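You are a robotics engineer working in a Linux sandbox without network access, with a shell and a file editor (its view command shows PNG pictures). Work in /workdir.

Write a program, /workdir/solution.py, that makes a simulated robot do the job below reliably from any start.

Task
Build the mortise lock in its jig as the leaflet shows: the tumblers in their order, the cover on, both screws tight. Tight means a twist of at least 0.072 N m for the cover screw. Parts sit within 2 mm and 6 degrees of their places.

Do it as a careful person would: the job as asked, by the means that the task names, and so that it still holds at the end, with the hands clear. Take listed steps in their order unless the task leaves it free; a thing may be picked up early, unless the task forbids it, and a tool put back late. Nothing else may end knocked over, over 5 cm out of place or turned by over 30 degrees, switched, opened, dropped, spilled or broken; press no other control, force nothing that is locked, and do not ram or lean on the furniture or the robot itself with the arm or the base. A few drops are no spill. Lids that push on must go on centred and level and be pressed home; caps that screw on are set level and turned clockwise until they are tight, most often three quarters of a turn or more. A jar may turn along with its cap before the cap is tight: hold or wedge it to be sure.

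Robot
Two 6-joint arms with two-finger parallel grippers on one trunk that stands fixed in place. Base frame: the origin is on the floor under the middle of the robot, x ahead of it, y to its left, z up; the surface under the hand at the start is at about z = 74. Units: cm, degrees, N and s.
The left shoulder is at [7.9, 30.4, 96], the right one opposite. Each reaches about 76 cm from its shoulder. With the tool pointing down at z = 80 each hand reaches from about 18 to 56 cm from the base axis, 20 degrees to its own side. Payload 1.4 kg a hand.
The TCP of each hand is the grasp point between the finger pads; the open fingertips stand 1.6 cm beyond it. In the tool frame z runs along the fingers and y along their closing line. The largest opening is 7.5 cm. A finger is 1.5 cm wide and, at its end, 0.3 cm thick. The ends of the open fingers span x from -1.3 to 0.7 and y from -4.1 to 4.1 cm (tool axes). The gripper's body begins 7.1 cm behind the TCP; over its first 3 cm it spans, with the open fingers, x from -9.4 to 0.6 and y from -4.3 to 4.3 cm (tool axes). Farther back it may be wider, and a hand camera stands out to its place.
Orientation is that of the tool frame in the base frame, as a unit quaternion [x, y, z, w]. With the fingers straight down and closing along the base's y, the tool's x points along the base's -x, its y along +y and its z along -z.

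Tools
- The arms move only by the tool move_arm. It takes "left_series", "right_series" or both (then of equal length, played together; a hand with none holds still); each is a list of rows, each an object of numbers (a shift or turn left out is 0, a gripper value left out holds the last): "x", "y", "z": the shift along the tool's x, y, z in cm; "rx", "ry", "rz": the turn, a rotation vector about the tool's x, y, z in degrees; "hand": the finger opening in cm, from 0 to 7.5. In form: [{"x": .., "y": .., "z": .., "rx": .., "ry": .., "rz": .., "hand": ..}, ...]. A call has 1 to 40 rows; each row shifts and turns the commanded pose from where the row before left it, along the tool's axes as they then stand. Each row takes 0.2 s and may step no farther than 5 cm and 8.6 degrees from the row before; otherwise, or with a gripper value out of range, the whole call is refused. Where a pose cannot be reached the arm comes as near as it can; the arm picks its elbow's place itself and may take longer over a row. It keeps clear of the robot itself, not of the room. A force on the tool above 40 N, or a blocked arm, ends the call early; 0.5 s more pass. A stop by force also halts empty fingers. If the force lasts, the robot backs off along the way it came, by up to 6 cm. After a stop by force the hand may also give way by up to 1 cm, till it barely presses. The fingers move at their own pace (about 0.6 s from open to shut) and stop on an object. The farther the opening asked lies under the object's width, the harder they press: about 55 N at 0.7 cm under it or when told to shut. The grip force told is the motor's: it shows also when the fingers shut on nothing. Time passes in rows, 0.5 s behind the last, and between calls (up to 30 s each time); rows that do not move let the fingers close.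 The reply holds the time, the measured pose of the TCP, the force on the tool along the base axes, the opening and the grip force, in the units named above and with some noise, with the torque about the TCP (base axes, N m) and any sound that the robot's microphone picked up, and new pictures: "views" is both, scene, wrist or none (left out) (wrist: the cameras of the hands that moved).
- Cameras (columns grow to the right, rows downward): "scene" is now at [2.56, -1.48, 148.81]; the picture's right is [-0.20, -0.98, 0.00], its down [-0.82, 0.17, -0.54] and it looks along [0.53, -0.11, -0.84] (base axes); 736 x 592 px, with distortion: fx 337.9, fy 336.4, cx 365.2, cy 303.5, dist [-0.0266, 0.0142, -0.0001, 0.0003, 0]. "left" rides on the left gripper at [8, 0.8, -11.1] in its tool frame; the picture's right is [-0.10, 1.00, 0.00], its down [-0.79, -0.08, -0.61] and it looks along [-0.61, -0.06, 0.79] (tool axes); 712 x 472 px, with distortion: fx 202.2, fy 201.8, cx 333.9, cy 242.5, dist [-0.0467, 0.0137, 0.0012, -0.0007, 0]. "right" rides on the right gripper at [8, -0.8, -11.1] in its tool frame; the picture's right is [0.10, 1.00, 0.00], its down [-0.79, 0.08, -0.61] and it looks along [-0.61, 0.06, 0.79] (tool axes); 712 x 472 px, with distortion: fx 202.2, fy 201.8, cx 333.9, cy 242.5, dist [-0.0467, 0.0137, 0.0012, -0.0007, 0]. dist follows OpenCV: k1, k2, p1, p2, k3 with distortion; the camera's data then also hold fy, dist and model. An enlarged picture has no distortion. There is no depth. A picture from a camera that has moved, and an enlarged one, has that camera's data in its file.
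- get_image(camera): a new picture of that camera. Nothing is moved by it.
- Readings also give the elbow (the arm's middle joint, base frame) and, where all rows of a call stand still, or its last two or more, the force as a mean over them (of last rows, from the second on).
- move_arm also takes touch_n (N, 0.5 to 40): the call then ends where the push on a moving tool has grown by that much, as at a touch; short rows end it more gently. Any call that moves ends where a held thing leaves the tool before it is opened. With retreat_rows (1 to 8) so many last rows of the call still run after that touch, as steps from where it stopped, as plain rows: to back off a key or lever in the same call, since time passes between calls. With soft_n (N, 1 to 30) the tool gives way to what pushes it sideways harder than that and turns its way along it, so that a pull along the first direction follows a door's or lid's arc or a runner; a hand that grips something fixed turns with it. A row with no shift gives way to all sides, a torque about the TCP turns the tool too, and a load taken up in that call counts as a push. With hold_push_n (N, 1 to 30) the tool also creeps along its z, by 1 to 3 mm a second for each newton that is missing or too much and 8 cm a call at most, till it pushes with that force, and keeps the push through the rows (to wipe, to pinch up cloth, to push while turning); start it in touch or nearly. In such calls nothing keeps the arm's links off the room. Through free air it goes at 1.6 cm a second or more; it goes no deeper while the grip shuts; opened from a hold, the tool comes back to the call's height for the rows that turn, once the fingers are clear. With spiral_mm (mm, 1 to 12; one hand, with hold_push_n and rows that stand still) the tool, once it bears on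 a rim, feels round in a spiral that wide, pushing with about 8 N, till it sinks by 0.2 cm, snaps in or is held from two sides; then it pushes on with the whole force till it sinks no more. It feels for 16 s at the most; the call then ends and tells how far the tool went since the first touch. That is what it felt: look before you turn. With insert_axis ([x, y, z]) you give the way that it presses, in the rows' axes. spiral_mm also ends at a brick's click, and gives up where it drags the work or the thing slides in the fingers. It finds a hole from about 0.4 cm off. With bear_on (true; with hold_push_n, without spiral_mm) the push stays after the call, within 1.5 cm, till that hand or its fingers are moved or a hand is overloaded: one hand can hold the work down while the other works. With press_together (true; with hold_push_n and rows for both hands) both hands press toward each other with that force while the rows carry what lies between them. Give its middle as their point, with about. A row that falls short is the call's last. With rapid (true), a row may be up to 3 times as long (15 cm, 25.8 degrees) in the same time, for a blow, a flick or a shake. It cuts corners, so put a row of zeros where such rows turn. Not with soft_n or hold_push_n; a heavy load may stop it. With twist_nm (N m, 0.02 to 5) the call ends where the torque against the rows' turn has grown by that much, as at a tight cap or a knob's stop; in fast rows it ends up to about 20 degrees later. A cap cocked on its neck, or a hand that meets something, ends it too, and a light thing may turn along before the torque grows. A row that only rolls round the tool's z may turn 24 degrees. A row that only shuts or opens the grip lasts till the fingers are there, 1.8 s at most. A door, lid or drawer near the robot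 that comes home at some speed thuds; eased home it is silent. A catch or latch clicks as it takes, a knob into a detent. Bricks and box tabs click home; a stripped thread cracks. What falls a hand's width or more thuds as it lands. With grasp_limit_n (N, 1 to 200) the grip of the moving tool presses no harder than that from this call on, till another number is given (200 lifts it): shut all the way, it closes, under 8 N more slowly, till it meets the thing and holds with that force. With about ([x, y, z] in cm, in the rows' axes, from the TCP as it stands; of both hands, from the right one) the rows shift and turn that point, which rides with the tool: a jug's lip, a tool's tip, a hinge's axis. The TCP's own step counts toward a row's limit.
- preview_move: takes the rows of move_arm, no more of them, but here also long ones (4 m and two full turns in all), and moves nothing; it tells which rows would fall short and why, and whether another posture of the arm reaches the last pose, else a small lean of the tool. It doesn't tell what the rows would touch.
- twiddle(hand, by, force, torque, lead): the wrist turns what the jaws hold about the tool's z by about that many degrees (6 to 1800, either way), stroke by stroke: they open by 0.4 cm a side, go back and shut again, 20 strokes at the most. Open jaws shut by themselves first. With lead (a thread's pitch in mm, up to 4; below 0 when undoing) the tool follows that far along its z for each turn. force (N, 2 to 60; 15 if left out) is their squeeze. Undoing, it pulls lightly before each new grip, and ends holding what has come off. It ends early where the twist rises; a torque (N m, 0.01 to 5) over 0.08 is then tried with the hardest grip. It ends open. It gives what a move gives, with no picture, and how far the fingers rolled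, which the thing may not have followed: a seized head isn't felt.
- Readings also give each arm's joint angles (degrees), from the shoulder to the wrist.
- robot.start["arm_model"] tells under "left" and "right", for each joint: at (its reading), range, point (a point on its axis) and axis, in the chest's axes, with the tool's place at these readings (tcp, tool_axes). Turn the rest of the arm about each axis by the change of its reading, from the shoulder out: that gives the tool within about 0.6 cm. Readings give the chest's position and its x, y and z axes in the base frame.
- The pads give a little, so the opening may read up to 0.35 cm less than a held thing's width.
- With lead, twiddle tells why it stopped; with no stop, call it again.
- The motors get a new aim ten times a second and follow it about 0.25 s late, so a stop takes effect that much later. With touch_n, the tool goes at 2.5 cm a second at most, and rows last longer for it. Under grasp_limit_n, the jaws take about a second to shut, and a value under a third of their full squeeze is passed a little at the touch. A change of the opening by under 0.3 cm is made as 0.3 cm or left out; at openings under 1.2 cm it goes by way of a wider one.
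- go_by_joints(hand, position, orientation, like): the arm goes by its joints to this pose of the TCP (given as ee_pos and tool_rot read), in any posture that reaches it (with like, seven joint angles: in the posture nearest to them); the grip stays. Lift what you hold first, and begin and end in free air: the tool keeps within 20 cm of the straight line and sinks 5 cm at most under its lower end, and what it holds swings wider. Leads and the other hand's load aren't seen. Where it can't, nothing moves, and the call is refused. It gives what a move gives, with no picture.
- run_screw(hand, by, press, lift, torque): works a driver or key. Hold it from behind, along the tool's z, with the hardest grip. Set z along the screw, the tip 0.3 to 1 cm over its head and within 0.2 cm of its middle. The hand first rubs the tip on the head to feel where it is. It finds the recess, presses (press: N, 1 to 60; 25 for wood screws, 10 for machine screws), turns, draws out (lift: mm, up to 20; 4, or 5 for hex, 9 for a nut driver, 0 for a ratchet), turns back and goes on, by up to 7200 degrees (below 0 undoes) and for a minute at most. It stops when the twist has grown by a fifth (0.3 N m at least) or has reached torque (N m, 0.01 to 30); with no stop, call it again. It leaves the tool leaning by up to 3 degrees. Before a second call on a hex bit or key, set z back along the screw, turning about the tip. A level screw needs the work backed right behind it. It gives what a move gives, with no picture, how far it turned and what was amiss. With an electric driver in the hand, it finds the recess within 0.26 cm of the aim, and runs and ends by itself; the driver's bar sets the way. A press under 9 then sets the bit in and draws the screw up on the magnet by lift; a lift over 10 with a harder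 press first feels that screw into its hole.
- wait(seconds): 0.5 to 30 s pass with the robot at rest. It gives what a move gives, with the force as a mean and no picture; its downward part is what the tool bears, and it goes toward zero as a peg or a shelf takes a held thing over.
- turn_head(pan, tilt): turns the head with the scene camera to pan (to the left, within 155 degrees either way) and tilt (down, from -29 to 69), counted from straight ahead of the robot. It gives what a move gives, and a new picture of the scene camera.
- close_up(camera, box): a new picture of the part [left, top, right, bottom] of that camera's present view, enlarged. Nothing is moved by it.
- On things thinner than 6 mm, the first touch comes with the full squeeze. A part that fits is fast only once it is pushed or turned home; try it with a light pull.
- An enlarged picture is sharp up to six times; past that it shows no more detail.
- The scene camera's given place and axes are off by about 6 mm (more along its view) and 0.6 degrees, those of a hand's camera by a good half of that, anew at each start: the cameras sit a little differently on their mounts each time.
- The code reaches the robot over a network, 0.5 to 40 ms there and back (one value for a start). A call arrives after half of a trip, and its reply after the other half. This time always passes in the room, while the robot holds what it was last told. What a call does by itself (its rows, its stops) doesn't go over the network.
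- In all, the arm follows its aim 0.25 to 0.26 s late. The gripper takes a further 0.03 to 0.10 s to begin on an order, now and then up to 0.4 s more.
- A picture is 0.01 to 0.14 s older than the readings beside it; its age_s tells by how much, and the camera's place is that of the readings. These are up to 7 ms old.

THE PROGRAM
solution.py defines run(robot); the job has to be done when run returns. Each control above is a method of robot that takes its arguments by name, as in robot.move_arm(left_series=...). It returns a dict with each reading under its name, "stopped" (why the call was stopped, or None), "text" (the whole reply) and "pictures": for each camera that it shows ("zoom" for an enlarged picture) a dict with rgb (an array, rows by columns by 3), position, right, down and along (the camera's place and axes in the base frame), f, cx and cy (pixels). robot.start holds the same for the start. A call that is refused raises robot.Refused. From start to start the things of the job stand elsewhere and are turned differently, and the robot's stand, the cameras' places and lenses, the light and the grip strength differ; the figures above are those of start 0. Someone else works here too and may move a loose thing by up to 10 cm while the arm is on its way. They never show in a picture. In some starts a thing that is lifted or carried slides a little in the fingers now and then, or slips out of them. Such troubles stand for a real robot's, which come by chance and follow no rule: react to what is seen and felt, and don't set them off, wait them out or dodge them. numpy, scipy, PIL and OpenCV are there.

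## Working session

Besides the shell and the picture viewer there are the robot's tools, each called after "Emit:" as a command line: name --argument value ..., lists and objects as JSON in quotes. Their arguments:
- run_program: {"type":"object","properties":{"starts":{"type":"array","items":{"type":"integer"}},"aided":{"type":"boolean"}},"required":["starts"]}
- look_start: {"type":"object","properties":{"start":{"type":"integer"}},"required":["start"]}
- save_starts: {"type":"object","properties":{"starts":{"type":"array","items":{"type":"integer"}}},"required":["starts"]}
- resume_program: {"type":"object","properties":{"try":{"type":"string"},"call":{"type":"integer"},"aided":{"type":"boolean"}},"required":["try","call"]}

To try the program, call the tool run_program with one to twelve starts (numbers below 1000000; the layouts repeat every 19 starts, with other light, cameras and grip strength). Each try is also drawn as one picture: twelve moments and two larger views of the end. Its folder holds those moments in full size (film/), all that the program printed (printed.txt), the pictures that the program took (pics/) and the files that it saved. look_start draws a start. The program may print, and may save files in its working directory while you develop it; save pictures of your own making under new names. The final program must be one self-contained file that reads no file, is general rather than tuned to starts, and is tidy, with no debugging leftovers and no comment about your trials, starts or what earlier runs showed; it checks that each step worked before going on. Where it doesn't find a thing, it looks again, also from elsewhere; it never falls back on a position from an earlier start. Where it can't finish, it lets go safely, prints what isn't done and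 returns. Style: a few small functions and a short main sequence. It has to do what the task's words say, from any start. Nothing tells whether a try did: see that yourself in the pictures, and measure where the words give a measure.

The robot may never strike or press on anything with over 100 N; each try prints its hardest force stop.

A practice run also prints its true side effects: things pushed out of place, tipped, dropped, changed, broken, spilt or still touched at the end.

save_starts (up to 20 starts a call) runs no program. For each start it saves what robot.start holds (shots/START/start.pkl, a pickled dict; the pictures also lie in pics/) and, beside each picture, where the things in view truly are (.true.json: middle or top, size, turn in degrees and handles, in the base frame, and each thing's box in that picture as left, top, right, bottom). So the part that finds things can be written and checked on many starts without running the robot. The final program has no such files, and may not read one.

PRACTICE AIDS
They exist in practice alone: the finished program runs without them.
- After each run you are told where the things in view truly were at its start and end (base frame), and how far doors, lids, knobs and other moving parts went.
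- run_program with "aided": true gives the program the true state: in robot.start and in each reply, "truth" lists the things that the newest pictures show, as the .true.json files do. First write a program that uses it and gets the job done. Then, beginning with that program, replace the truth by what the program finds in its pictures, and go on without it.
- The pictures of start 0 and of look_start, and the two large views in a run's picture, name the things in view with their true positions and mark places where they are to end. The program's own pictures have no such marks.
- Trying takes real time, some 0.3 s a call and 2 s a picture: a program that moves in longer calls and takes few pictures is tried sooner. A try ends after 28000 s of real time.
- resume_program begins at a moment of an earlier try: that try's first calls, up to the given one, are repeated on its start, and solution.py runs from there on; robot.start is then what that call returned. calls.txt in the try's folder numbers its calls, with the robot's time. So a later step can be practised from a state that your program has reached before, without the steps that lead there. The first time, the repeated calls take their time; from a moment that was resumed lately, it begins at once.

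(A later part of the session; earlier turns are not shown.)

```bash
cd /workdir/dev; cat v_kit.py v_cell.py; ./lg 074_start228 "^left_\|^right_\|^right j\|^chest\|^head\|BLOCKED\|settle\|post_obs\| lock [01]\|^ch$\|joints allow\|ribs\|guesses" | sed -n '/===== brass/,/===== left screw/p' | cut -c1-170 | head -190
```

```text
# ---------------------------------------------------------------- the parts

ALONG, ACROSS, ANY = (0, 180), (90, 270), range(0, 360, 15)  # headings of the hand on a part
SPARE = 3  # grasps of this rank only serve to move a part about on the bench
OVERTURNED = shift(z=0.558) @ turn(x=180)  # a tumbler that lies on its other face


class Part:
    """A part of the lock.

    seat is its pose in the lock, and entry how far above that it first meets what guides it in. It goes in turned
    by twist, may be let go as high as drop, and is picked up with the fingers dip deeper than its grasps have them.
    """

    def __init__(self, name, shape, seat, entry, grips, bases=None, raised=0.0, same=(np.eye(4),), opening=1.0, drop=0.22,
                 twist=0, dip=-0.05):
        self.name, self.shape, self.seat, self.entry, self.grips = name, shape, seat, entry, grips
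        self.bases, self.same = shape.bases if bases is None else np.array(bases, float), np.array(same)
        self.raised, self.opening, self.drop, self.twist, self.dip = raised, opening, drop, twist, dip
        self.level, self.squeeze = TABLE + 0.25 + 1.3 * (raised > 0), 200 if shape in (COVER, DRIVER, SCREW, SPRING) else 30
        self.push = 1.2 if shape is SCREW else 3.5  # how hard it is pressed in
        self.blur = 0.5 if shape in ROUND else 0.17 + 0.012 * shape.radius  # how far off its seat it may seem to be
        self.looks = SCREW_GLINT if shape is SCREW else shape
        self.pose = self.origin = self.goal = None
        self.done = self.tight = self.tumbled = self.vague = False
        self.jams = self.presses = 0  # how often it did not go in, and how often the driver was set on it
        self.leeway = 0  # how far the fingers may brush other things, where it lies hemmed in
        self.ledges = []  # boards beside it, which count once it has been missed
        self.flops, self.decoys = [], []  # grasps that did not work out, and poses at which it was sought in vain

    @cached_property
    def grasps(self):
        """Tool poses on the part at which the fingers keep clear of the rest of it, their widths, and their ranks."""
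        G, widths, ranks = map(np.array, zip(*self.grips, *spare_grips(self.shape) * (len(self.bases) > 1 and not self.raised)))
        free = clearance([(self.shape, np.eye(4))], carry(G, gripper_balls(widths + 0.4)), 0.3) > 0.1
        return G[free], widths[free], ranks[free]

    def akin(self, grasp):
        """Which of its grasps are much like this one."""
        return np.abs(as_six(inv(grasp) @ self.grasps[0]) / np.repeat([4, 14], 3)).max(1) < 1

    def from_above(self, pose):
        """Which of its grasps come from above when it has this pose, with the fingers off the mat."""
        G, widths, _ = self.grasps
        lowest = (carry(pose @ G, gripper_balls(widths)) @ [0, 0, 1, -1]).min(1)
        return ((pose @ G)[:, 2, 2] < -0.4) & (lowest > TABLE - 0.1 - self.raised)

    @property
    def misgivings(self):
        """What speaks against each grasp from how its like has fared."""
        return 1.2 * sum(map(self.akin, self.flops), np.zeros(len(self.grasps[0])))

    @property
    def middle(self):
        return apply(self.pose, self.shape.middle)

    @property
    def upright(self):
        return np.argmax(self.bases @ -self.pose[2, :3]) == 0

    def unrolled(self, T):
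        """Of the poses that look the same as T, the one in which its bases face down the most."""
        rolls = [around(SPRING, np.eye(4), turn(x=a)) for a in range(0, 360 if self.shape is SPRING else 1, 4)]
        return max((T @ S @ R for S, R in product(self.same, rolls)), key=lambda U: -(self.bases @ U[2, :3]).sum() + 0.01 * U[2, 2])


def grips(*places, first=0):
    """Grasps at places (x, y, height of the fingertips, headings of the hand, width) on a part, ranked in this order."""
    rises = {tilt: 0.3 * np.cos(np.radians(tilt)) + 0.56 * abs(np.sin(np.radians(tilt))) for tilt in range(-60, 61, 6)}
    return [(tool_pose((x, y, tip + rises[tilt]), heading, tilt) @ inv(PINCH), width, rank)
            for rank, (x, y, tip, headings, width) in enumerate(places, first) for heading, tilt in product(headings, rises)]


def spare_grips(shape):
    """Grasps from all round across each piece of a shape, and across all of it where that is level both on a side and upright."""
    frames = turn(z=90), np.eye(4), turn(x=90)
    spans = [((cloud.min(0) + cloud.max(0)) / 2, *across) for cloud, *_ in shape.clouds for across in zip(np.ptp(cloud, axis=0), frames)]
    for yaw in {round(np.degrees(np.arctan2(y, x))) % 180 for x, y, z in shape.bases if abs(z) < 0.5}:
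        reach = shape.corners @ turn(z=yaw)[:3, 1]
        ends = [shape.corners[np.abs(reach - end) < 0.05].mean(0) for end in (reach.min(), reach.max())]
        spans.append((np.mean(ends, 0), np.ptp(reach), turn(z=yaw)))
    return [(shift(*middle) @ across @ turn(x=flip) @ turn(y=tilt) @ inv(PINCH), width, SPARE)
            for middle, width, across in spans for flip, tilt in product((0, 180), range(0, 360, 12)) if 0.35 < width < 5]


def hub_grips(width, *tips):
    return grips(*[(0, 0, tip, ANY, width) for tip in tips])


def screw_grips():
    """Grasps on a screw's head with its tip towards the hand's camera, and spare ones for a screw that lies."""
    spare = grips((1.3, 0, 0, ALONG, 0.92), (0.9, 0, 0, ACROSS, 1.8), first=SPARE)
    spare += grips((1.1, 0, 0, (25, 155, 205, 335), 1.6), (0.9, 0, 0, (55, 125, 235, 305), 1.9), first=SPARE + 4)
    return [(tool_pose((0, 0, 1.56), 0, tilt) @ shift(0.25, 0, -0.03) @ inv(PINCH), 0.92, 0) for tilt in range(42, 63, 2)] + [
        (turn(y=-80) @ shift(z=-0.03) @ G, width, rank) for G, width, rank in spare]


def tumbler_grips():
    spare = grips((-3, 0, 0.03, ALONG, 2.2), (-1.2, 0, 0.03, ALONG, 1.96), (-1.8, 0, 0.03, ACROSS, 5.2), first=SPARE)
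    return grips((-3, 0, -0.12, ALONG, 2.2)) + spare + [(OVERTURNED @ G, width, rank) for G, width, rank in spare]


def driver_grips():
    return [(tool_pose((0, 0, -depth), 0, tilt), 4.2, 0) for depth, tilt in product((3.5, 5), range(0, 91, 3))]


def kit():
    """The parts in the leaflet's order."""
    return [
        Part('switch', SWITCH, shift(-1.2, -7.4), 0.4, grips((0, 0, 0.6, ACROSS, 2.0), (0, 0, 0.72, ALONG, 1.0)), drop=0.32),
        Part('motor', MOTOR, shift(-2.7, 2.2), 0.4, grips((0.1, 0, 0.55, ALONG, 1.8), (0, 0, 0.55, ACROSS, 2.8)), drop=0.32),
        Part('latch', LATCH, shift(-3.1, 5.8), 1.83, grips(*[(x, 0, 0.12, ALONG, 0.69) for x in (1.1, 1.6, 2.1)],
                                                           (-1.2, 0, 0.3, ALONG, 2.4), (4.6, 0, 0.75, ACROSS, 0.39))),
        Part('spring', SPRING, shift(3.17, 5.8), 1.5, grips((0, 0, 0.42, ALONG, 1.2)), [(0, 0, -1), (1, 0, 0)],
             same=(np.eye(4), turn(z=180)), opening=0.4, drop=0.5, dip=0.3),
        Part('follower', FOLLOWER, shift(1, 1.6, -0.35), 0.6, hub_grips(2.27, 1.0, 1.2), drop=0.25, twist=6),
        Part('cam', CAM, shift(-2.4, -1), 1.6, hub_grips(1.6, 0.7, 0.85)),
        Part('rocker', ROCKER, shift(3.4, -1.2), 1.6, hub_grips(1.49, 0.7, 0.85)),
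        Part('deadbolt', DEADBOLT, shift(-3.04, -4.6), 2.25,
             grips((-0.6, 0, 0.8, ALONG, 3.4), (-0.35, 0, 0.8, ALONG, 3.4), (-1.7, 0, 0.55, ACROSS, 3.4))),
        *[Part(name + ' tumbler', tumbler(neck, colour), shift(2.2, -4.6, z), 2.25 - z, tumbler_grips(),
               [(0, 0, -1), (0, 0, 1)], raised=0.8, same=[np.eye(4)] + [OVERTURNED] * (neck == 0), drop=min(0.85, 1.38 - z))
          for name, colour, neck, z in (('brass', 'gold', 0.35, 0.3), ('black', 'black', 0, 0.6), ('steel', 'steel', -0.35, 0.9))],
        Part('cover', COVER, shift(z=1.6), 0.65, grips((1, 1.6, 0.4, ANY, 2.68)), [(0, 0, -1)], raised=0.8),
        *[Part(name + ' screw', SCREW, shift(x, y, 1.05), 0.75, screw_grips(), [(0.985, 0, -0.174)], same=turned(), drop=0.45,
               dip=0.25)
          for name, (x, y) in zip(('left', 'right'), SCREW_HOLES)]]


# ---------------------------------------------------------------- the bench and getting about on it

class Cell:
    """The two arms and what is known of the bench. Places count from where the head saw the lock."""

    def __init__(self, robot):
        self.robot, self.arms, self.parts = robot, (Arm(robot, 'left'), Arm(robot, 'right')), kit()
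        self.lock = self.leaflet = self.rack = self.top = None
        self.stand = np.eye(4)
        self.driver = Part('driver', DRIVER, shift(z=15.6), 6.65, driver_grips(), [(0, 0, -1)], opening=3.3)
        self.cover, self.screws, self.rests = self.parts[-3], self.parts[-2:], []
        self.arms[0].other, self.arms[1].other = self.arms[::-1]

    def things(self, but=None):
        """The placed shapes of all that stands on the bench."""
        placed = [(LOCK, self.lock), (LEAFLET, self.leaflet), (RACK, self.rack),
                  *[(p.shape, p.pose) for p in [*self.parts, self.driver] if p is not but]]
        return [(shape, T) for shape, T in placed if T is not None]

    def seats(self, part):
        return self.lock @ part.seat @ part.same

    def over_lock(self, point):
        return (np.abs(apply(inv(self.lock), point)[:2]) < (6.6, 13.6)).all()

    def behind_stand(self, point, cameras):
        """For each of some camera poses, whether the robot's own stand hides the surroundings of a point from it."""
        return STAND.hides(apply(inv(self.stand), cameras[:, :3, 3]), apply(inv(self.stand), point - [1, 0, 0]))

    def obstacles(self, but=None, ground=TABLE):
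        rests = self.rests if but is None or but.shape is SCREW else []  # the other parts lie on theirs
        return [(STAND, self.stand), (TABLETOP, shift(z=min(ground, BOARD + 0.3))), *rests, *(but.ledges if but else []),
                *self.things(but)]

    def blockers(self, but=None):
        """All that may hide a part from a camera."""
        return [(shape, T) for shape, T in self.things(but) + self.arms[0].body() + self.arms[1].body()
                if but is None or T is not but.pose]


def roomy(cell, arm, q, others, margin=0.0):
    """Whether at each q the arm is that clear of the bench's things and, with a wider berth, of the other arm's shapes."""
    balls, berth = arm.balls(q), max(arm.berth, arm.other.berth) + margin
    return (clearance(cell.obstacles(), balls, margin + 0.5) > margin) & (clearance(others, balls, berth + 0.5) > berth)


def exits(arm, q):
    """Ways out of a posture towards the tucked one, each with its cost and two stops."""
    inward, T = np.array([0, 1, 1, 1, 1, 0]), arm.tool(q)
    backed = [*arm.joints_for(np.array([shift(z=6) @ T, T @ shift(z=-9)]), q, 4.5), q + 0.3 * (1 - inward) * (arm.parked - q)]
    return [(cost + share, p, p + share * inward * (TUCKED - p))
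            for cost, p, shares in [(0, q, (0, 0.2, 0.5, 1)), *[(0.8, p, (0.3, 1)) for p in backed if np.isfinite(p).all()]]
            for share in shares]


def route(cell, arm, goal, others, margin=2.5):
    """Stops that lead the arm to the goal, drawn in no more than the things in the way call for; or None.

    A load stays over the bench if there is a way for that.
    """
    second_best = None
    for (_, *out), (_, *back) in sorted(product(exits(arm, arm.q), exits(arm, goal)), key=lambda ways: ways[0][0] + ways[1][0]):
        stops = np.array([arm.q, *out, *back[::-1], goal])
        path = np.vstack([np.linspace(p, q, int(np.abs(q - p).max() / 3) + 2) for p, q in zip(stops, stops[1:])])
        tips = arm.tool(path)[:, :3, 3]
        overhang = arm.load and tips[:, 0].min() < min(tips[0, 0], tips[-1, 0], cell.lock[0, 3] - 19) - 1
        if overhang and second_best is not None:
            continue
        balls = arm.balls(path)
        gaps, apart = clearance(cell.obstacles(), balls, 3.0), clearance(others, balls, max(arm.berth, arm.other.berth) + 1.5)
        needed = np.min([gaps[k] - 0.3 + 0.1 * np.linalg.norm(tips - tips[k], axis=1) for k in (0, -1)], 0)
        if (gaps >= np.minimum(needed, margin)).all() and apart.min() > min(apart[0], apart[-1]) - 1:
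            if not overhang:
                return stops[1:]
            second_best = stops[1:]
    return second_best


def any_route(cell, arm, goal):
    """Like route, with less and less of a margin."""
    ways = (route(cell, arm, goal, arm.other.body(), margin) for margin in (2.5, 1.5, 0.7))
    return next((stops for stops in ways if stops is not None), None)


def travel(cell, arm, goal, hand=None):
    """Take the arm to these joint angles; the other arm makes way if it has to."""
    other = arm.other
    if not np.isfinite(goal).all():
        raise Setback('the %s arm cannot reach there' % arm.side)
    stops = route(cell, arm, goal, other.body()) if roomy(cell, arm, goal, other.body()) else None
    if stops is None:
        away = any_route(cell, other, other.parked)
        if away is not None:
            other.glide(*away)
        stops = any_route(cell, arm, goal)
    if stops is None:
        raise Setback('the %s arm finds no free way' % arm.side)
    arm.glide(*stops, hand=hand)
    if np.abs(arm.q - goal).max() > 3:
        arm.glide(goal)


def park(cell):
    for arm in cell.arms:
        if np.abs(arm.q - arm.parked).max() > 5:
            travel(cell, arm, arm.parked)


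def viewpoints(cell, arm, point, distances, margin, others):
    """Joint angles at which the arm is clear of everything and its camera has the point in view beyond the fingers."""
    spots = np.array([apply(arm.eye, d * np.array([u, v, 1]) / norm([u, v, 1]))
                      for u, v, d in product((-0.6, 0, 0.6), (-0.7, -0.35), distances)])
    T = np.array([tool_pose(point, yaw, tilt) for yaw, tilt in product(range(-150, 151, 20), range(-15, 61, 15))])
    q = arm.joints_for((T[:, None] @ np.array([shift(*-spot) for spot in spots])).reshape(-1, 4, 4))
    q = np.vstack([arm.q, q[np.isfinite(q).all(1)]])
    seen = apply(inv(arm.tool() @ arm.eye), point)
    good = np.r_[abs(seen[0]) < 0.8 * seen[2] and -0.85 < seen[1] / seen[2] < -0.25, np.ones(len(q) - 1, bool)]
    return q[good & roomy(cell, arm, q, others, margin) & ~cell.behind_stand(point, arm.tool(q) @ arm.eye)]


def find_fixtures(cell, masks):
    """Note where the survey shows the lock, which is screwed down, and the leaflet and the driver's rack, which are not."""
    for name, shape in ('lock', LOCK), ('leaflet', LEAFLET_FOOT), ('rack', RACK_BLOCK):
        if name != 'lock' or cell.lock is None:
            found = detect(cell.top, masks, shape, turned(most=60), TABLE, (1, 1, 0.01, 0.05, 0.05, 10))
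            if found and found[0][0] > 0.8:
                setattr(cell, name, found[0][1])
        if getattr(cell, name) is None:
            raise Setback('the %s is not to be seen' % name)
    if not any(shape is DRIVER for arm in cell.arms for shape, _ in arm.load):
        cell.driver.pose = cell.rack @ cell.driver.seat


def take_stock(cell):
    """Survey the bench with the head, and note where the fixtures and the loose parts are: the plain ones first."""
    park(cell)
    top = cell.top = survey(cell.robot)
    masks = on_table(top)
    find_fixtures(cell, masks)
    loose = sorted((p for p in cell.parts if not p.done), key=lambda p: -p.shape.radius)
    for part in loose:
        part.pose = None
    known = [*cell.things(), OUT_OF_REACH]
    for screws, (least, rim) in product((False, True), ((SURE, 8), (SURE, 3), (SURE - 0.15, 8), (LIKELY, 3))):
        free = without(top, masks, known, rim)
        if screws:
            cell.rests = white_rests(top, without(top, masks, known, 8))
            free = without(top, free, cell.rests, 4)
        for part in [p for p in loose if p.pose is None and (p.shape is SCREW) == screws]:
            found = sightings(top, free, part, part.level, part.tumbled or least == LIKELY, part.decoys)
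            if found and found[0][0] > least:
                say('  stock',part.name,'%.2f'%found[0][0]) if least<SURE else 0 # DEBUG
                part.pose, part.vague = part.unrolled(found[0][1]), least == LIKELY
                free, masks = (without(top, m, [(part.shape, part.pose)]) for m in (free, masks))


def view_of_lock(cell, arm, point, radius, reach=0.0):
    """A picture near the lock whose camera pose is set right by the lock in it, and how well the lock was found."""
    view, lock = arm.look(point, radius), [(LOCK, cell.lock), *[(COVER, cell.cover.pose)] * cell.cover.done]
    blockers = [(shape, T) for shape, T in cell.blockers() if shape not in dict(lock)]
    scope = dict(rolls=range(-6, 7, 2), zooms=np.arange(0.88, 1.13, 0.04)) if reach else {}
    M, quality = locate([view], lock, shift(*point), np.repeat([0.2 + reach / 2, 0.3 + reach], 3), blockers, reach + 0.6,
                        spread=4 + 2 * reach, **scope)
    view.pose = inv(M) @ view.pose
    return view, quality


def find_fingers(arm):
    """Correct the camera's place on the hand by how it sees the tips of the open fingers."""
    T = arm.tool()
    view, tips = arm.look(T[:3, 3], 4.5), [(Shape(finger.clouds[-1]), U) for finger, U in arm.hand()[:2]]
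    fits = [locate([view], tips, T, np.repeat([1.0, 0.5], 3), (), 1.0, spread=6, zooms=(zoom,)) for zoom in np.arange(0.88, 1.13, 0.03)]
    M, quality = max(fits, key=lambda f: f[1])
    if quality < 0.35:
        raise Setback('the %s camera does not see its fingers' % arm.side)
    arm.eye = inv(M @ T) @ view.pose


def calibrate(cell, arm):
    """Learn the arm's errors from looks at the lock in postures as unlike as can be."""
    middle, other = cell.lock[:3, 3], arm.other
    q = viewpoints(cell, arm, middle, (23, 28), 6, other.body(other.parked))
    q = q[(arm.tool(q) @ arm.eye)[:, 2, 3] > middle[2] + 17]
    apart = -np.abs(q - np.median(q, 0)).sum(1)
    for k in range(9):
        goal = q[np.argmax(apart)]
        apart = np.minimum(apart if k else np.inf, np.linalg.norm((q - goal) * [3, 2, 2, 2, 1.5, 0.7], axis=1))
        travel(cell, arm, goal, hand=6)
        if k == 0:
            find_fingers(arm)
        view, quality = view_of_lock(cell, arm, middle, 12, 2 if arm.fixes else 6)
        if quality > 0.6:
            arm.learn(view.pose @ inv(arm.eye))
        if len(arm.fixes) == 7:
            break
    if len(arm.fixes) < 4:
        raise Setback('the %s camera does not find the lock' % arm.side)
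    cell.stand = shift(*np.mean([(inv(undo) - a.chain.pose(q))[:3, 3] for a in cell.arms for q, undo in a.fixes], 0))
346 ===== brass tumbler
346 choose_move brass tumbler right w 2.2 pick h-2 t18 place h-0 t18 e108
348 refine 0348r q .89 [-.01 . .01 -.42 .04 -.05]
348 seated False [-13.08 -20.08 .01 -1.5 -.16 -2.02]
348 noted False [-12.98 -20.22 .02 -1.49 -.17 -2.02]
348 spot brass tumbler True [32.69 -39.04 75.64] yaw -2 down [-. .03 -1. ]
348 choose_move brass tumbler right w 2.2 pick h-2 t18 place h-0 t18 e108
352 at grasp [-.22 -.09 -.08]
353 grip 0 2.13 27.3
355 refine 0355r q .78 [.19 -.04 .06 .21 -.29 .01]
359 refine 0358r,0359l q .83 [-.15 -. .1 -.72 .09 -.15]
363 refine 0362r,0363l q .84 [.01 -. -.01 -.06 -.3 .27]
366 refine 0365r,0366l q .86 [-.02 .01 .01 -.19 .47 -.04]
366 seated True [-.05 -.02 .47 -.26 .65 .02]
366 seated True c [-.05 -.02 .47 -.26 .65 .02]
368 grip 2.69 2.7 .0
371 refine 0370r,0371l q .88 [-.05 -. .06 -.8 .4 -.01]
371 seated True [-.05 -. .06 -.8 .4 -.01]
371 noted True [-.05 -.01 .05 -.8 .4 -.01]
371 ===== black tumbler
371 choose_move black tumbler right w 2.2 pick h-1 t1 place h-0 t-0 e81
373 refine 0373r q .81 [.07 . -.11 .98 .14 -.07]
373 seated False [-13.5 -25.88 -.24 -.22 .68 -2.24]
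373 noted False [-13.38 -26.02 -.26 -.22 .67 -2.24]
373 spot black tumbler True [32.27 -44.84 75.69] yaw -3 down [.01 . -1. ]
373 choose_move black tumbler right w 2.2 pick h-3 t-1 place h-0 t-0 e81
378 at grasp [-.01 .04 .07]
379 grip 0 2.13 26.9
381 refine 0381r q .77 [.07 -.02 -.07 -.81 -.95 .28]
384 refine 0383r,0384l q .82 [-.08 -.02 .12 -.07 .26 -.2 ]
390 refine 0389r,0390l q .80 [.01 .01 -. -.62 -.07 .31]
394 refine 0393r,0394l q .73 [. .01 -.02 -.28 .72 .02]
394 seated True [-.02 -.04 .24 -.17 .6 -.02]
394 seated True c [-.02 -.04 .24 -.17 .6 -.02]
396 grip 2.73 2.74 .2
399 refine 0398r,0399l q .85 [-.02 -.05 .06 -1.24 .41 .17]
399 seated True [-.02 -.05 .06 -1.24 .41 .17]
399 noted True [-.02 -.05 .05 -1.24 .4 .17]
399 ===== steel tumbler
399 choose_move steel tumbler right w 2.2 pick h-3 t-1 place h-0 t-0 e82
401 refine 0401r q .88 [-.01 -. .02 -.32 .17 .04]
401 seated False [-12.88 -14.73 -.64 -.95 -.28 -2.24]
401 noted False [-12.8 -14.86 -.63 -.95 -.29 -2.24]
401 spot steel tumbler True [32.9 -33.68 75.59] yaw -3 down [-. .02 -1. ]
401 choose_move steel tumbler right w 2.2 pick h-3 t0 place h-0 t-0 e82
405 at grasp [.02 -.05 .09]
406 grip 0 2.13 25.9
408 refine 0408r q .81 [-.03 -.02 -.07 .46 .29 -.05]
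411 refine 0410r,0411l q .80 [-.01 -.02 .02 -.37 -.33 . ]
414 refine 0413r,0414l q .70 [.1 .02 -.13 1.19 -1.41 -.17]
425 refine 0424r,0425l q .80 [-. . .13 -1.6 -15.43 .31]
425 seated False [-.21 -.1 .63 -1.55 -15.28 .48]
428 refine 0427r,0428l q .79 [-.07 -.01 .29 -.32 -13.6 .2 ]
428 seated False [-.29 -.09 .72 -.31 -13.11 .16]
428 reach:747 < press:781 < try_entry:1846 < lower_in:1863 < put_in:1905 < deliver:2131 < shift_part:2148 < fit_part:2169 < persist:2192 Setback('the right arm cannot rea
429 grip 0 2.13 26.8
429 travel:1285 < put_in:1901 < deliver:2131 < shift_part:2141 < fit_part:2169 < persist:2192 Setback('the right arm cannot reach there')
430 grip 0 2.13 27.4
438 grip 3.13 3.12 .1
439 choose_move steel tumbler right w 2.2 pick h20 t2 place h-140 t0 e79
441 refine 0441r q .88 [-.06 -.02 .13 -.89 .91 .11]
441 seated False [ -5.97 -38.3 -1.5 -.2 -1.14 -159.54]
441 noted False [ -9.27 -38.97 -1.48 -.1 -1.19 -159.54]
441 spot steel tumbler True [39.81 -57.26 74.73] yaw -160 down [-. -.01 -1. ]
441 choose_move steel tumbler right w 2.2 pick h20 t6 place h-140 t6 e79
447 at grasp [-.06 .01 .17]
448 grip 0 2.09 25.9
450 refine 0450r q .78 [-.14 -.08 -.12 -1.12 .82 -.39]
455 grip 3.09 3.08 .1
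456 choose_move steel tumbler right w 2.2 pick h40 t0 place h-0 t-0 e82
458 refine 0458r q .87 [-.07 -.07 .16 -1. .38 .1 ]
458 seated False [-6.56 -40.89 -1.43 -1.08 .56 40.33]
458 noted False [-6.78 -39.76 -1.45 -1.11 .57 40.33]
458 spot steel tumbler True [39.22 -59.85 74.79] yaw 40 down [.02 .01 -1. ]
458 choose_move steel tumbler right w 2.2 pick h40 t-1 place h-0 t-0 e82
462 at grasp [-.01 -.09 .19]
463 grip 0 2.09 26.1
465 refine 0465r q .68 [-.03 -.05 -.29 -.54 .37 -.16]
470 refine 0469r,0470l q .83 [-.09 -.02 .08 .08 -.81 . ]
475 refine 0474r,0475l q .82 [. . -.01 .27 .01 .21]
483 refine 0482r,0483l q .80 [-. .01 -.01 .33 .23 -.19]
483 seated True [-.02 -.04 .28 .26 .57 -.04]
483 seated True c [-.02 -.04 .28 .26 .57 -.04]
485 grip 2.69 2.7 .1
488 refine 0487r,0488l q .87 [-.03 .06 -.23 -.54 .11 -2.11]
488 seated True [-.03 .06 -.23 -.54 .11 -2.11]
488 noted True [-.03 -.01 -.23 -.54 .11 -2.11]
488 ===== cover
488 choose_move cover right w 2.68 pick h73 t5 place h-90 t-0 e88
492 refine 0492r q .85 [-.01 -.01 -.01 -.03 -.16 -.02]
492 seated False [-16.48 -4.81 -1.3 .45 -8.32 163.37]
492 noted False [-16.43 -4.81 -1.31 .4 -8.27 163.38]
492 spot cover True [28.93 -19.16 76.14] yaw 163 down [-.02 .1 -.99]
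492 choose_move cover right w 2.68 pick h73 t6 place h-90 t-0 e88
497 at grasp [-.11 .04 -.03]
498 grip 0 2.74 54.8
500 refine 0500r q .85 [.06 .06 .08 .3 -.27 -.7 ]
503 refine 0503l q .87 [-.03 -. .11 -.11 -.22 .54]
506 refine 0506l q .88 [.01 -.01 -.01 -.22 .2 .05]
509 refine 0509l q .89 [-.03 -.02 .16 -.62 -.03 -.57]
509 seated False [-.09 .03 .33 -.77 .01 -.08]
511 refine 0511l q .89 [-.05 .09 -. -.46 -.02 -.15]
511 seated False [-.09 .06 .31 -1.16 .08 -.23]
513 refine 0513l q .89 [-.02 .01 .02 .05 .04 .28]
513 seated False [-.06 .03 .31 -.87 .05 .37]
515 refine 0515l q .89 [-.04 .04 .02 -.15 .1 .05]
515 seated False [-.04 .03 .3 -.94 .08 .25]
517 refine 0517l q .89 [-.04 .03 . -.06 .07 -.08]
517 seated False [-.05 .04 .32 -.84 .17 .27]
520 refine 0520l q .89 [.02 -.1 -.02 -.17 -.38 -.07]
524 refine 0524l q .88 [.04 .03 .08 -. -.2 -.07]
524 seated False [.17 .07 .75 .28 -.49 .13]
526 refine 0526l q .89 [.04 . .01 -.1 -.04 .03]
526 seated False [.16 .07 .76 .33 -.36 .24]
528 refine 0528l q .89 [.03 -.02 -.03 .06 -.08 .03]
528 seated False [.16 .06 .75 .3 -.37 .27]
530 refine 0530l q .88 [.07 -.04 .07 .16 -.17 -.01]
530 seated False [.1 .07 .78 .37 -.31 .67]
532 refine 0532l q .89 [.06 .06 -.01 -.01 -.21 -.05]
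532 seated False [.1 .06 .77 .34 -.36 .63]
536 refine 0536l q .87 [-.12 -.11 -.2 -.72 .26 -.19]
543 refine 0543l q .88 [.04 .04 .1 -.83 .58 .29]
543 seated False [-.05 .02 .3 -.82 .75 .26]
545 refine 0545l q .89 [-.06 .08 .02 -.76 -.08 -.47]
545 seated False [-.08 .05 .3 -1.14 .13 -.23]
547 refine 0547l q .89 [-.04 .04 . -.33 .11 .23]
547 seated False [-.05 .03 .3 -.98 .11 .16]
549 refine 0549l q .89 [-.04 .03 .01 -.28 -.03 .05]
549 seated False [-.05 .04 .31 -.94 .11 .2 ]
551 refine 0551l q .89 [-. . .04 -.13 .1 -.04]
551 seated False [-.04 .04 .31 -.91 .21 .16]
555 refine 0555l q .88 [. -.08 -.07 -.19 -.32 -.11]
557 refine 0557l q .88 [.03 .02 .09 .29 -.07 -.01]
557 seated False [.12 -.07 .76 .24 -.18 -.03]
559 refine 0559l q .88 [.04 -.17 .02 -.04 -.02 -.14]
559 seated False [.08 -.06 .78 .27 -.13 .32]
561 refine 0561l q .88 [.04 -.06 -.01 .02 -.17 -.1 ]
561 seated False [.08 -.06 .79 .28 -.15 .4 ]
563 refine 0563l q .89 [.02 -.06 -.01 -.06 -.06 -.09]
563 seated False [.08 -.04 .78 .29 .03 .48]
565 refine 0565l q .87 [.08 .02 .04 -.04 -.15 .02]
565 seated False [-.01 -.02 .79 -.01 .26 .85]
568 refine 0568l q .87 [-.03 .17 -.29 -.61 .59 .36]
572 refine 0572l q .90 [. .05 .16 -1.19 -. -.1 ]
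572 seated False [-.01 .04 .24 -1.29 -.06 -.09]
574 refine 0574l q .90 [-. .01 . -.51 -.01 -.03]
574 seated False [. .02 .23 -1.38 -.13 -.03]
576 refine 0576l q .88 [-.04 .08 .04 -.88 .04 -.35]
576 seated False [-.03 .03 .25 -1.38 -.11 -.22]
578 refine 0578l q .88 [-. -.01 . -.82 .08 .33]
578 seated False [.01 . .24 -1.22 -.13 .19]
580 refine 0580l q .89 [-.01 -.02 .04 -.71 -.1 .05]
580 seated False [-.04 -.01 .26 -1.03 -.26 .25]
581 lower_in:1868 < put_in:1905 < deliver:2131 < shift_part:2148 < fit_part:2169 < persist:2192 Setback('the cover does not go in')
582 grip 0 2.74 54.8
588 grip 3.74 3.72 .1
589 choose_move cover right w 2.68 pick h104 t5 place h-60 t-0 e79
591 refine 0591r q .81 [.04 .05 -.3 .83 .05 -.91]
591 seated False [-16.41 -4.87 -1.29 .07 -8.54 162.76]
591 noted False [-16.35 -4.88 -1.3 .02 -8.49 162.76]
591 spot cover True [29. -19.23 76.15] yaw 163 down [-.02 .1 -.99]
591 choose_move cover right w 2.68 pick h103 t6 place h-60 t-0 e79
597 at grasp [-.01 .06 -.07]
598 grip 0 2.74 55.1
600 refine 0600r q .83 [. .06 .08 -.1 -.17 -.22]
603 refine 0603l q .85 [-.04 .07 .09 -.25 -.32 .86]
606 refine 0606l q .85 [-.1 -. .02 -.04 -.15 -.27]
608 refine 0608l q .87 [-.08 .06 .12 .09 .04 -.11]
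608 seated False [-.04 .11 .64 .7 .17 -.29]
610 refine 0610l q .86 [-.04 .04 .02 .34 .07 .09]
610 seated False [-.07 .12 .66 .79 .5 -.09]
612 refine 0612l q .86 [-.03 .06 . -.05 .18 .03]
612 seated False [-.08 .12 .65 .9 .72 -.17]
614 refine 0614l q .85 [-.02 .04 .04 .22 -.09 .13]
614 seated False [-.12 .1 .66 1.01 .69 -.19]
616 refine 0616l q .87 [.03 . -.02 -.86 -.32 .12]
616 seated False [-.15 .05 .37 -.46 .42 .33]
619 refine 0619l q .84 [.06 -.13 -.13 -.32 .03 -.01]
622 refine 0622l q .87 [.05 -.06 .07 .02 -.29 -.2 ]
622 seated False [.16 -.14 .66 -.01 -.34 .12]
624 refine 0624l q .87 [.06 -.18 .04 -.04 -.14 -.25]
624 seated False [.13 -.1 .7 . -.39 .13]
626 refine 0626l q .87 [.04 -.05 -.02 -.14 .09 -.05]
626 seated False [.13 -.1 .68 .02 -.25 .09]
628 refine 0628l q .87 [.03 .02 -.04 -.11 -.14 .02]
628 seated False [.12 -.1 .67 .01 -.44 .11]
630 refine 0630l q .87 [-.01 .18 .17 -.85 -.3 .2 ]
630 seated False [-.37 .29 .41 -.83 .27 .58]
636 refine 0636l q .86 [-.11 .1 -.18 -.41 -.27 .17]
645 refine 0645l q .87 [-.01 .03 -.12 -.57 -.63 1.4 ]
```

```bash
cd /workdir/dev; cat show.py; LOCK=1 W=1500 ./show.py 74:228 3 410 411 414 424 425 428 469 470 488
```

```text
#!/usr/bin/env python3
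"""show.py run[:start] cols tags... : pictures with the state's overlay (r: raw)"""
from alld import *
n,_,s=sys.argv[1].partition(':'); L=logof(int(n),s or None); cols=int(sys.argv[2]); ims=[]; tags=list(L)
for t in sys.argv[3:]:
    raw=t.startswith('r'); t=t.lstrip('r'); t=[k for k in tags if k.startswith('%04d'%int(t))][0]
    c,a,v=scene(L[t]); v.pose=L[t].get('anchored',v.pose)
    items=L[t].get('fitted'); items=[((c.parts+[c.driver])[i].shape,T) for i,T in items] if items else [(s,T) for s,T in c.blockers() if s in [p.shape for p in c.parts+[c.driver]]]
    im=v.rgb[...,::-1].copy() if raw else overlay(v,items+([(LOCK,c.lock)] if 'anchored' in L[t] and os.environ.get('LOCK') else []),sp=4)
    im=cv2.resize(im,(712,472),interpolation=cv2.INTER_AREA); cv2.putText(im,t,(5,20),0,.7,(0,255,255),2); ims.append(im)
while len(ims)%cols: ims.append(ims[0]*0)
im=np.vstack([np.hstack(ims[k:k+cols]) for k in range(0,len(ims),cols)]); f=min(1,float(os.environ.get('W',1500))/im.shape[1])
cv2.imwrite('/tmp/a.png',cv2.resize(im,None,fx=f,fy=f,interpolation=cv2.INTER_AREA))
```

View /tmp/a.png

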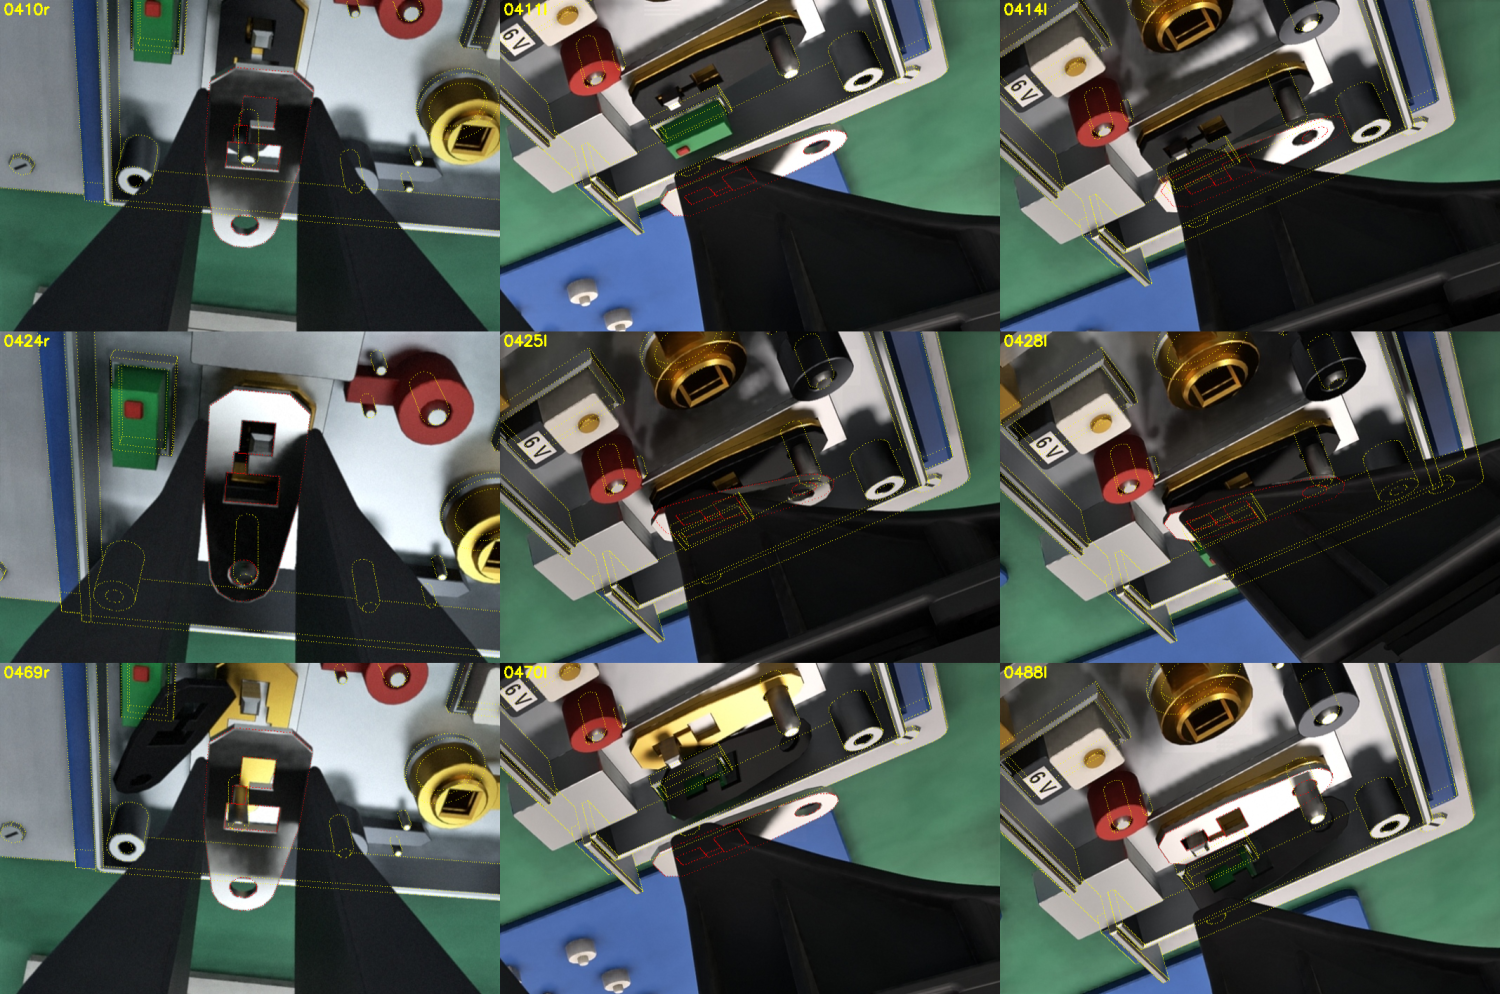

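```bash
cd /workdir/dev; cat lg; cat x41.py x_log2.py | head -80; cat v_arm.py; ls /workdir | head -30; ls -d /workdir/*/ | head
```

```text
#!/bin/bash
# lg run[_startN] [grep -v pattern]
cat /workdir/runs/$1*/log.txt | grep -v "${2:- lock 0\|refine}" | sed 's/^\[\([0-9]*\) [0-9]*s\]/\1/; s/\[ /[/g; s/ 0\./ ./g; s/-0\./-./g; s/\[0\./[./g' | tr -s ' ' | cut -c1-220


def run(robot):
    cell=resumed(robot,71,'right screw','220')
    try:
        mark('right screw'); persist(cell, fit_part, cell.screws[1])
    except Exception: say(trace())
    mark('end'); persist(cell, stand_down)


def traced(name,show):
    f=globals()[name]
    def g(*a,**k):
        t=time.time(); out=f(*a,**k)
        try: say(name,*show(out,*a,**k))
        except Exception as e: say(name,'??',repr(e))
        return out
    globals()[name]=g
def tilt_of(T): return np.degrees(np.arccos(np.clip(abs(T[2,2]),0,1)))
def gdesc(T):
    h=np.degrees(np.arctan2(-T[0,1],T[1,1])); return 'h%.0f t%.0f'%(h,np.degrees(np.arcsin(T[0,2]*np.cos(np.radians(h))+T[1,2]*np.sin(np.radians(h)))))
traced('choose_move',lambda o,c,p,*a,**k:[p.name,None] if o is None else [p.name,o[0].side,'w',o[2],'pick',gdesc(p.pose@o[1]),'place',gdesc(o[3]@o[1]),'e%.0f'%o[0].joints_for(o[3]@o[1])[2]])
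def fitted(v,s,T):
    if s is RACK: return 'rack'
    for e in LOG[-4:]:
        if e['tag'] in [x.tag for x in v]: e['fitted']=[([p.shape for p in CELL[0].parts+[CELL[0].driver]].index(SCREW if s is SCREW_GLINT else s),T)]
    return ','.join(x.tag for x in v)
traced('refine',lambda o,v,s,T,*a,**k:[fitted(v,s,o[0]),'q %.2f'%o[1],as_six(shift(*-apply(T,s.middle))@o[0]@inv(T)@shift(*apply(T,s.middle)))])
traced('spot',lambda o,c,a,p,*r:[p.name,o,*([p.middle,'yaw %.0f'%yaw_of(p.pose),'down',-p.pose[2,:3]] if o else [])])
traced('seated',lambda o,p,T,s,*a:[o,len(a)>2 and 'c' or '',as_six(shift(*-apply(s,p.shape.middle))@T@inv(s)@shift(*apply(s,p.shape.middle)))])
traced('post_observer',lambda o,c,a,q,m,*e:[gdesc(a.other.tool()),((a.other.tool()@a.other.eye)[:3,3]-m.mean(0)).round(),'own',((a.tool(q)@a.eye)[:3,3]-m.mean(0)).round()])
_settle=Arm.settle
def settle(self,T,*a,**k):
    seq=[]; f=self.follow
    def g(path,*b,**kk):
        r=f(path,*b,**kk); seq.append(','.join('%.0f'%x for x in ((self.tool()-T)@self.tip)[:3,3]*100)); return r
    self.follow=g
    try: r=_settle(self,T,*a,**k)
    finally: del self.follow
    say('  settle',' '.join(seq)); return r
Arm.settle=settle
_grip=Arm.grip
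def grip(self,w,*a,**k):
    _grip(self,w,*a,**k); say('  grip',round(w,2),self.width,self.reply[self.side+'_gripper_force'])
Arm.grip=grip
def mark(tag): LOG.append(dict(tag=tag,state=snap())); say('=====',tag); save()
def resumed(robot,n,tag,start='*'):
    import glob
    cell=Cell.__new__(Cell); d=glob.glob('/workdir/runs/%03d_start%s'%(n,start))[0]
    class R: start=pickle.load(open(d+'/start.pkl','rb'))
    _init(cell,R); CELL[0]=cell; cell.robot=Counting(robot); pickle.dump(R.start,open('start.pkl','wb'))
    L={e['tag']:e for e in pickle.load(open(d+'/log.pkl','rb'))}; restore(cell,L[tag]['state']); NCALL[0]=L[tag]['state']['calls']
    for a in cell.arms: a.robot=cell.robot
    e=[e for t,e in L.items() if t.endswith('top')][-1]
    cell.top=keep(View(dict(rgb=cv2.imread(d+'/p_%s.jpg'%e['tag'])[...,::-1],f=e['f'],cx=e['centre'][0],cy=e['centre'][1]),e['pose']),e['tag'],state=snap())
    return cell


# ---------------------------------------------------------------- the arms

PLAY = np.array([0.25, 0.9, 0.2, 0.15, 0.2, 0.15])  # how far friction makes each joint trail its command
TAKE_UP = np.array([1, 10, 3, 1, 1, 1])  # how much of that builds up for each degree that it turns
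GIVE = np.array([0.5, 0.75, 0.75, 4.6, 4.6, 4.6])  # how many degrees each joint yields to 1 N m
RUN_UP = np.array([0.7, -2, -1, 1.3, 1.3, 1.3])
TUCKED = np.array([0, 0, 95, 80, 90, 0])
BERTH = 4.5  # the gap that the arms keep between them, to begin with
# What an arm's readings miss: joint offsets, give per N m, the gripper's seat, the shoulder's place.
USUAL_ERRORS = np.r_[np.zeros(6), 0, 0.08, 0.03, 0.45, 0.2, 0, np.zeros(9)]
ERROR_SPREAD = np.r_[np.full(6, 2.0), 0.01, 0.04, 0.05, 0.3, 0.3, 0.01, np.full(3, 0.1), np.full(3, 0.3), 2, 2, 0.2]


class Arm:
    """One arm with its camera. Poses are true ones, as far as the arm's errors are known."""

    def __init__(self, robot, side):
        self.robot, self.side, self.lens = robot, side, robot.start['pictures'][side]
        self.chain = Chain(robot.start['arm_model'][side], np.array(robot.start['chest position']))
        self.read(robot.start)
        self.command, self.errors, self.fixes = self.q, USUAL_ERRORS, []
        self.eye = self.mount = inv(self.chain.pose(self.q)) @ camera_pose(self.lens)
        self.parked = TUCKED + np.eye(6)[0] * np.sign(self.chain.points[0, 1]) * 80
        _, shoulder, elbow, wrist, motor, _ = self.chain.points
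        lines = np.linspace(shoulder, elbow, 6)[1:], np.linspace(elbow, wrist, 6), np.array([motor, motor - 3 * self.chain.axes[4]])
        self.limbs = [np.insert(line, 3, radius, 1) for line, radius in zip(lines, (4.5, 4.5, 3.7))]
        self.shells = [Shape(np.vstack([box(-r, r, -r, r, -r, r) * 0.88 + p for *p, r in limb[[0, -1]]])) for limb in self.limbs]
        self.load = []  # the shape in the fingers, with its pose in the tool frame
        self.unborne = 0  # how much of its weight the joints have yet to take up
        self.other, self.berth = None, BERTH

    def read(self, reply):
        T = shift(*reply[self.side + '_ee_pos'])
        T[:3, :3] = Rotation.from_quat(reply[self.side + '_tool_rot']).as_matrix()
        self.take_pose(T, self.chain.angles(reply[self.side + '_joint angles']))
        self.width = reply[self.side + '_gripper_width']

    def take_pose(self, T, coarse):
        """Note the joint angles for a reading of the tool's pose, which is finer than theirs."""
        fine = self.chain.solve(T, coarse, 8)
        self.q = fine if np.isfinite(fine).all() else coarse

    def drive(self, rows, **options):
        """Play rows. Both arms take in the readings, for an arm at rest creeps too."""
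        self.reply = self.robot.move_arm(**{self.side + '_series': rows}, **options)
        self.read(self.reply)
        self.other.read(self.reply)

    @property
    def tip(self):
        """The point that is steered with care: the pinch of the fingers, or the bit of a held driver."""
        return next((held @ TIP for shape, held in self.load if shape is DRIVER), PINCH)

    def bend(self, q, errors):
        return errors[:6] + errors[6:12] * self.chain.torques(q)

    def links(self, q=None, errors=None):
        q, errors = self.q if q is None else q, self.errors if errors is None else errors
        return shift(*errors[18:]) @ self.chain.links(q + self.bend(q, errors))

    def tool_at(self, links, errors=None):
        return links[..., 5, :, :] @ self.chain.tool @ as_pose((self.errors if errors is None else errors)[12:18])

    def tool(self, q=None, errors=None):
        return self.tool_at(self.links(q, errors), errors)

    def joints_for(self, T, near=None, spare=0):
        q = self.chain.solve(shift(*-self.errors[18:]) @ T @ inv(as_pose(self.errors[12:18])), near, spare)
        return q - self.bend(q - self.bend(q, self.errors), self.errors)

    def learn(self, seen):
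        """Take in that the tool is now seen at this pose, and explain all such sightings by the arm's errors."""
        self.fixes.append((self.q, inv(seen)))
        q, undo = map(np.array, zip(*self.fixes))

        def misfit(x):
            miss = as_six(undo @ self.tool(q, USUAL_ERRORS + x * ERROR_SPREAD)) / np.repeat([0.08, 0.2], 3)
            return np.r_[(miss / (1 + miss ** 2 / 9) ** 0.25).ravel(), x]
        self.errors = USUAL_ERRORS + least_squares(misfit, (self.errors - USUAL_ERRORS) / ERROR_SPREAD, ftol=1e-4).x * ERROR_SPREAD

    def nudge(self, seen):
        """Take in where the fingertips are seen, for the moves near here."""
        self.errors = self.errors + np.r_[np.zeros(18), ((seen - self.tool()) @ PINCH)[:3, 3]]

    def hand(self, T=None):
        """The gripper's shapes, placed."""
        T = self.tool() if T is None else T
        return [(FINGERS[0], T @ shift(y=self.width / 2)), (FINGERS[1], T @ shift(y=-self.width / 2)), (PALM, T)]

    def body(self, q=None):
        """All of the arm's shapes and its load, placed."""
        links = self.links(q)
        T = self.tool_at(links)
        return [*self.hand(T), (CAMERA, T), *zip(self.shells, links[1:]), *[(shape, T @ held) for shape, held in self.load]]

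    def balls(self, q, width=None, loaded=True):
        """The gripper, the limbs and the load as balls, for each of a stack of joint angles."""
        links = self.links(q)
        T, limbs = self.tool_at(links), [carry(links[..., k, :, :], limb) for k, limb in enumerate(self.limbs, 1)]
        load = [carry(T @ held, shape.points) for shape, held in self.load * loaded]
        return np.concatenate([carry(T, gripper_balls(self.width if width is None else width)), *limbs, *load], -2)

    def follow(self, path, hand=None, touching=False, **options):
        """Lead the joints through path, a row for each entry, commanding them ahead by their play."""
        lead, last, rows = np.clip(self.command - self.q, -PLAY, PLAY), self.q, []
        for q in path:
            lead, last = np.clip(lead + TAKE_UP * (q - last), -PLAY, PLAY), q
            rows += self.rows(self.command, q + lead)
            self.command = q + lead
        if hand is not None:
            rows[0]['hand'] = float(hand)
        for i in range(0, len(rows), 40):
            self.drive(rows[i:i + 40], **options)
            crowded = 'meet the other arm' in self.reply['text']
            if crowded or self.reply['stopped']:
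                say('  BLOCKED',self.reply['text'][:700]) # DEBUG
                self.command, self.berth = self.q, self.berth + 1.5 * crowded
                raise Blocked('the %s arm was stopped: %s' % (self.side, self.reply['stopped'] or 'the other one is near'))
        if not touching:
            self.command = self.q + lead

    def rows(self, a, b):
        step = as_six(inv(self.chain.pose(a)) @ self.chain.pose(b))
        if norm(step[:3]) > 4.8 or norm(step[3:]) > 8.3 or np.abs(b - a).max() > 10:
            return self.rows(a, (a + b) / 2) + self.rows((a + b) / 2, b)
        return [dict(zip(('x', 'y', 'z', 'rx', 'ry', 'rz'), map(float, step)))]

    def glide(self, *stops, pace=3.5, **options):
        """Go through joint angles in turn, easing out of the start and into the end; pace is in cm a row."""
        stops = np.array([self.q, *stops])
        fine = np.vstack([np.linspace(a, b, 12, endpoint=False) for a, b in zip(stops, stops[1:])] + [stops[-1]])
        T = self.chain.pose(fine)
        steps = as_six(inv(T[:-1]) @ T[1:])
        way = np.r_[0, np.cumsum(np.maximum(np.linalg.norm(steps[:, :3], axis=1), np.linalg.norm(steps[:, 3:], axis=1) / 1.8))]
        t = np.linspace(0, 1, int(1.25 * way[-1] / pace) + 3)[1:]
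        t = way[-1] * (t + t * t * (3 - 2 * t)) / 2
        self.follow(np.stack([np.interp(t, way, joint) for joint in fine.T], 1), **options)

    def reach(self, T):
        q = self.joints_for(T, self.q, 4.5)
        if not np.isfinite(q).all():
            raise Setback('the %s arm cannot reach there' % self.side)
        return q

    def move(self, T, pace=1.0, **options):
        """A short, nearly straight move of the tool."""
        self.glide(self.reach(T), pace=pace, **options)

    def lift(self, height, **options):
        """Straight up or, where the joints don't allow that, up by the shoulder alone."""
        q = self.joints_for(shift(z=height) @ self.tool(), self.q, 4.5)
        self.glide(q if np.isfinite(q).all() else self.q + np.eye(6)[1] * height / self.levers()[1, 2], pace=1.0, **options)

    def levers(self):
        """How the tip moves for a degree of each joint."""
        T, axes, points = self.chain.joints(self.q)
        return np.radians(np.cross(axes, (T @ self.tip)[:3, 3] - points))

    def settle(self, T, sideways, upright, above=0.0, tries=6):
        """Come to rest with the tip this near to a pose, or above it on the arc along which the shoulder lowers it there.

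        The joints stick, so each try begins with a run-up that leaves their friction the same. Tells whether it got there.
        """
        for gain in [1] + [0.55] * (tries - 1) + [0]:
            miss, arc = ((T - self.tool()) @ self.tip)[:3, 3], self.levers()[1]
            aside = miss[:2] - (above > 0) * arc[:2] * miss[2] / arc[2]
            if not gain or norm(aside) < sideways and abs(miss[2] + above) < upright and norm(rotvec(inv(T) @ self.tool())) < 1.2:
                return norm(aside) < 2 * sideways
            goal = self.q + gain * (self.reach(shift(*arc * above / arc[2]) @ T) - self.q)
            self.follow(goal + np.outer([1, 1, 0.7, 0.45, 0.25, 0.1, 0], RUN_UP))

    def press(self, *stages, sink=0.0):
        """Sink by the shoulder alone, then aim at each pose in turn while pushing with the force that goes with it."""
        levers = self.levers()
        stops = [self.q - np.eye(6)[1] * sink / levers[1, 2]]
        stops += [self.reach(T) + GIVE * np.degrees(levers @ force) / 100 for T, force in stages]
        ramps = [np.linspace(a, b, 5)[1:] for a, b in zip(stops, stops[1:])]
        self.follow(np.vstack([np.linspace(self.q, stops[0], int(abs(sink) / 0.65) + 2)[1:], stops[0], *ramps]), touching=True)

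    def bear(self, weight):
        """Have the joints carry that much more weight at the tip from now on."""
        self.press((self.tool(), (0, 0, weight)))
        self.command = self.q

    def grip(self, width, force=200):
        self.drive([{'hand': float(width)}], grasp_limit_n=force)

    def look(self, point, radius):
        """An enlarged picture of what lies within radius of a point."""
        frame = frame_around(self.lens, apply(inv(self.tool() @ self.eye), point), radius)
        picture = self.robot.close_up(camera=self.side, box=frame)['pictures']['zoom']
        self.take_pose(camera_pose(picture) @ inv(self.mount), self.q)
        return View(picture, self.tool() @ self.eye)


class Setback(Exception):
    """A step did not come off."""


class Blocked(Setback):
    """An arm was stopped on its way, and has gone slack."""


def gripper_balls(width):
    return BALLS[:, :4] + np.multiply.outer(width, np.outer(BALLS[:, 4], [0, 1, 0, 0]))


def frame_around(lens, point, radius):
    """The part of a camera's picture that shows the surroundings of a point given in its own frame."""
    flat, size = point[:2] / max(point[2], 1), np.array(lens['rgb'].shape[1::-1])
    flat = flat * np.polyval([lens['dist'][1], lens['dist'][0], 1], min(flat @ flat, 3))
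    half = size / 2 / np.clip(size[1] / 2 * point[2] / radius / lens['f'], 1.1, 6)
    middle = np.clip(flat * lens['f'] + [lens['cx'], lens['cy']], half, size - half)
    return [int(v) for v in np.r_[middle - half, middle + half]]
dev
pics
runs
shots
solution.py
start0
/workdir/dev/
/workdir/pics/
/workdir/runs/
/workdir/shots/
/workdir/start0/
```

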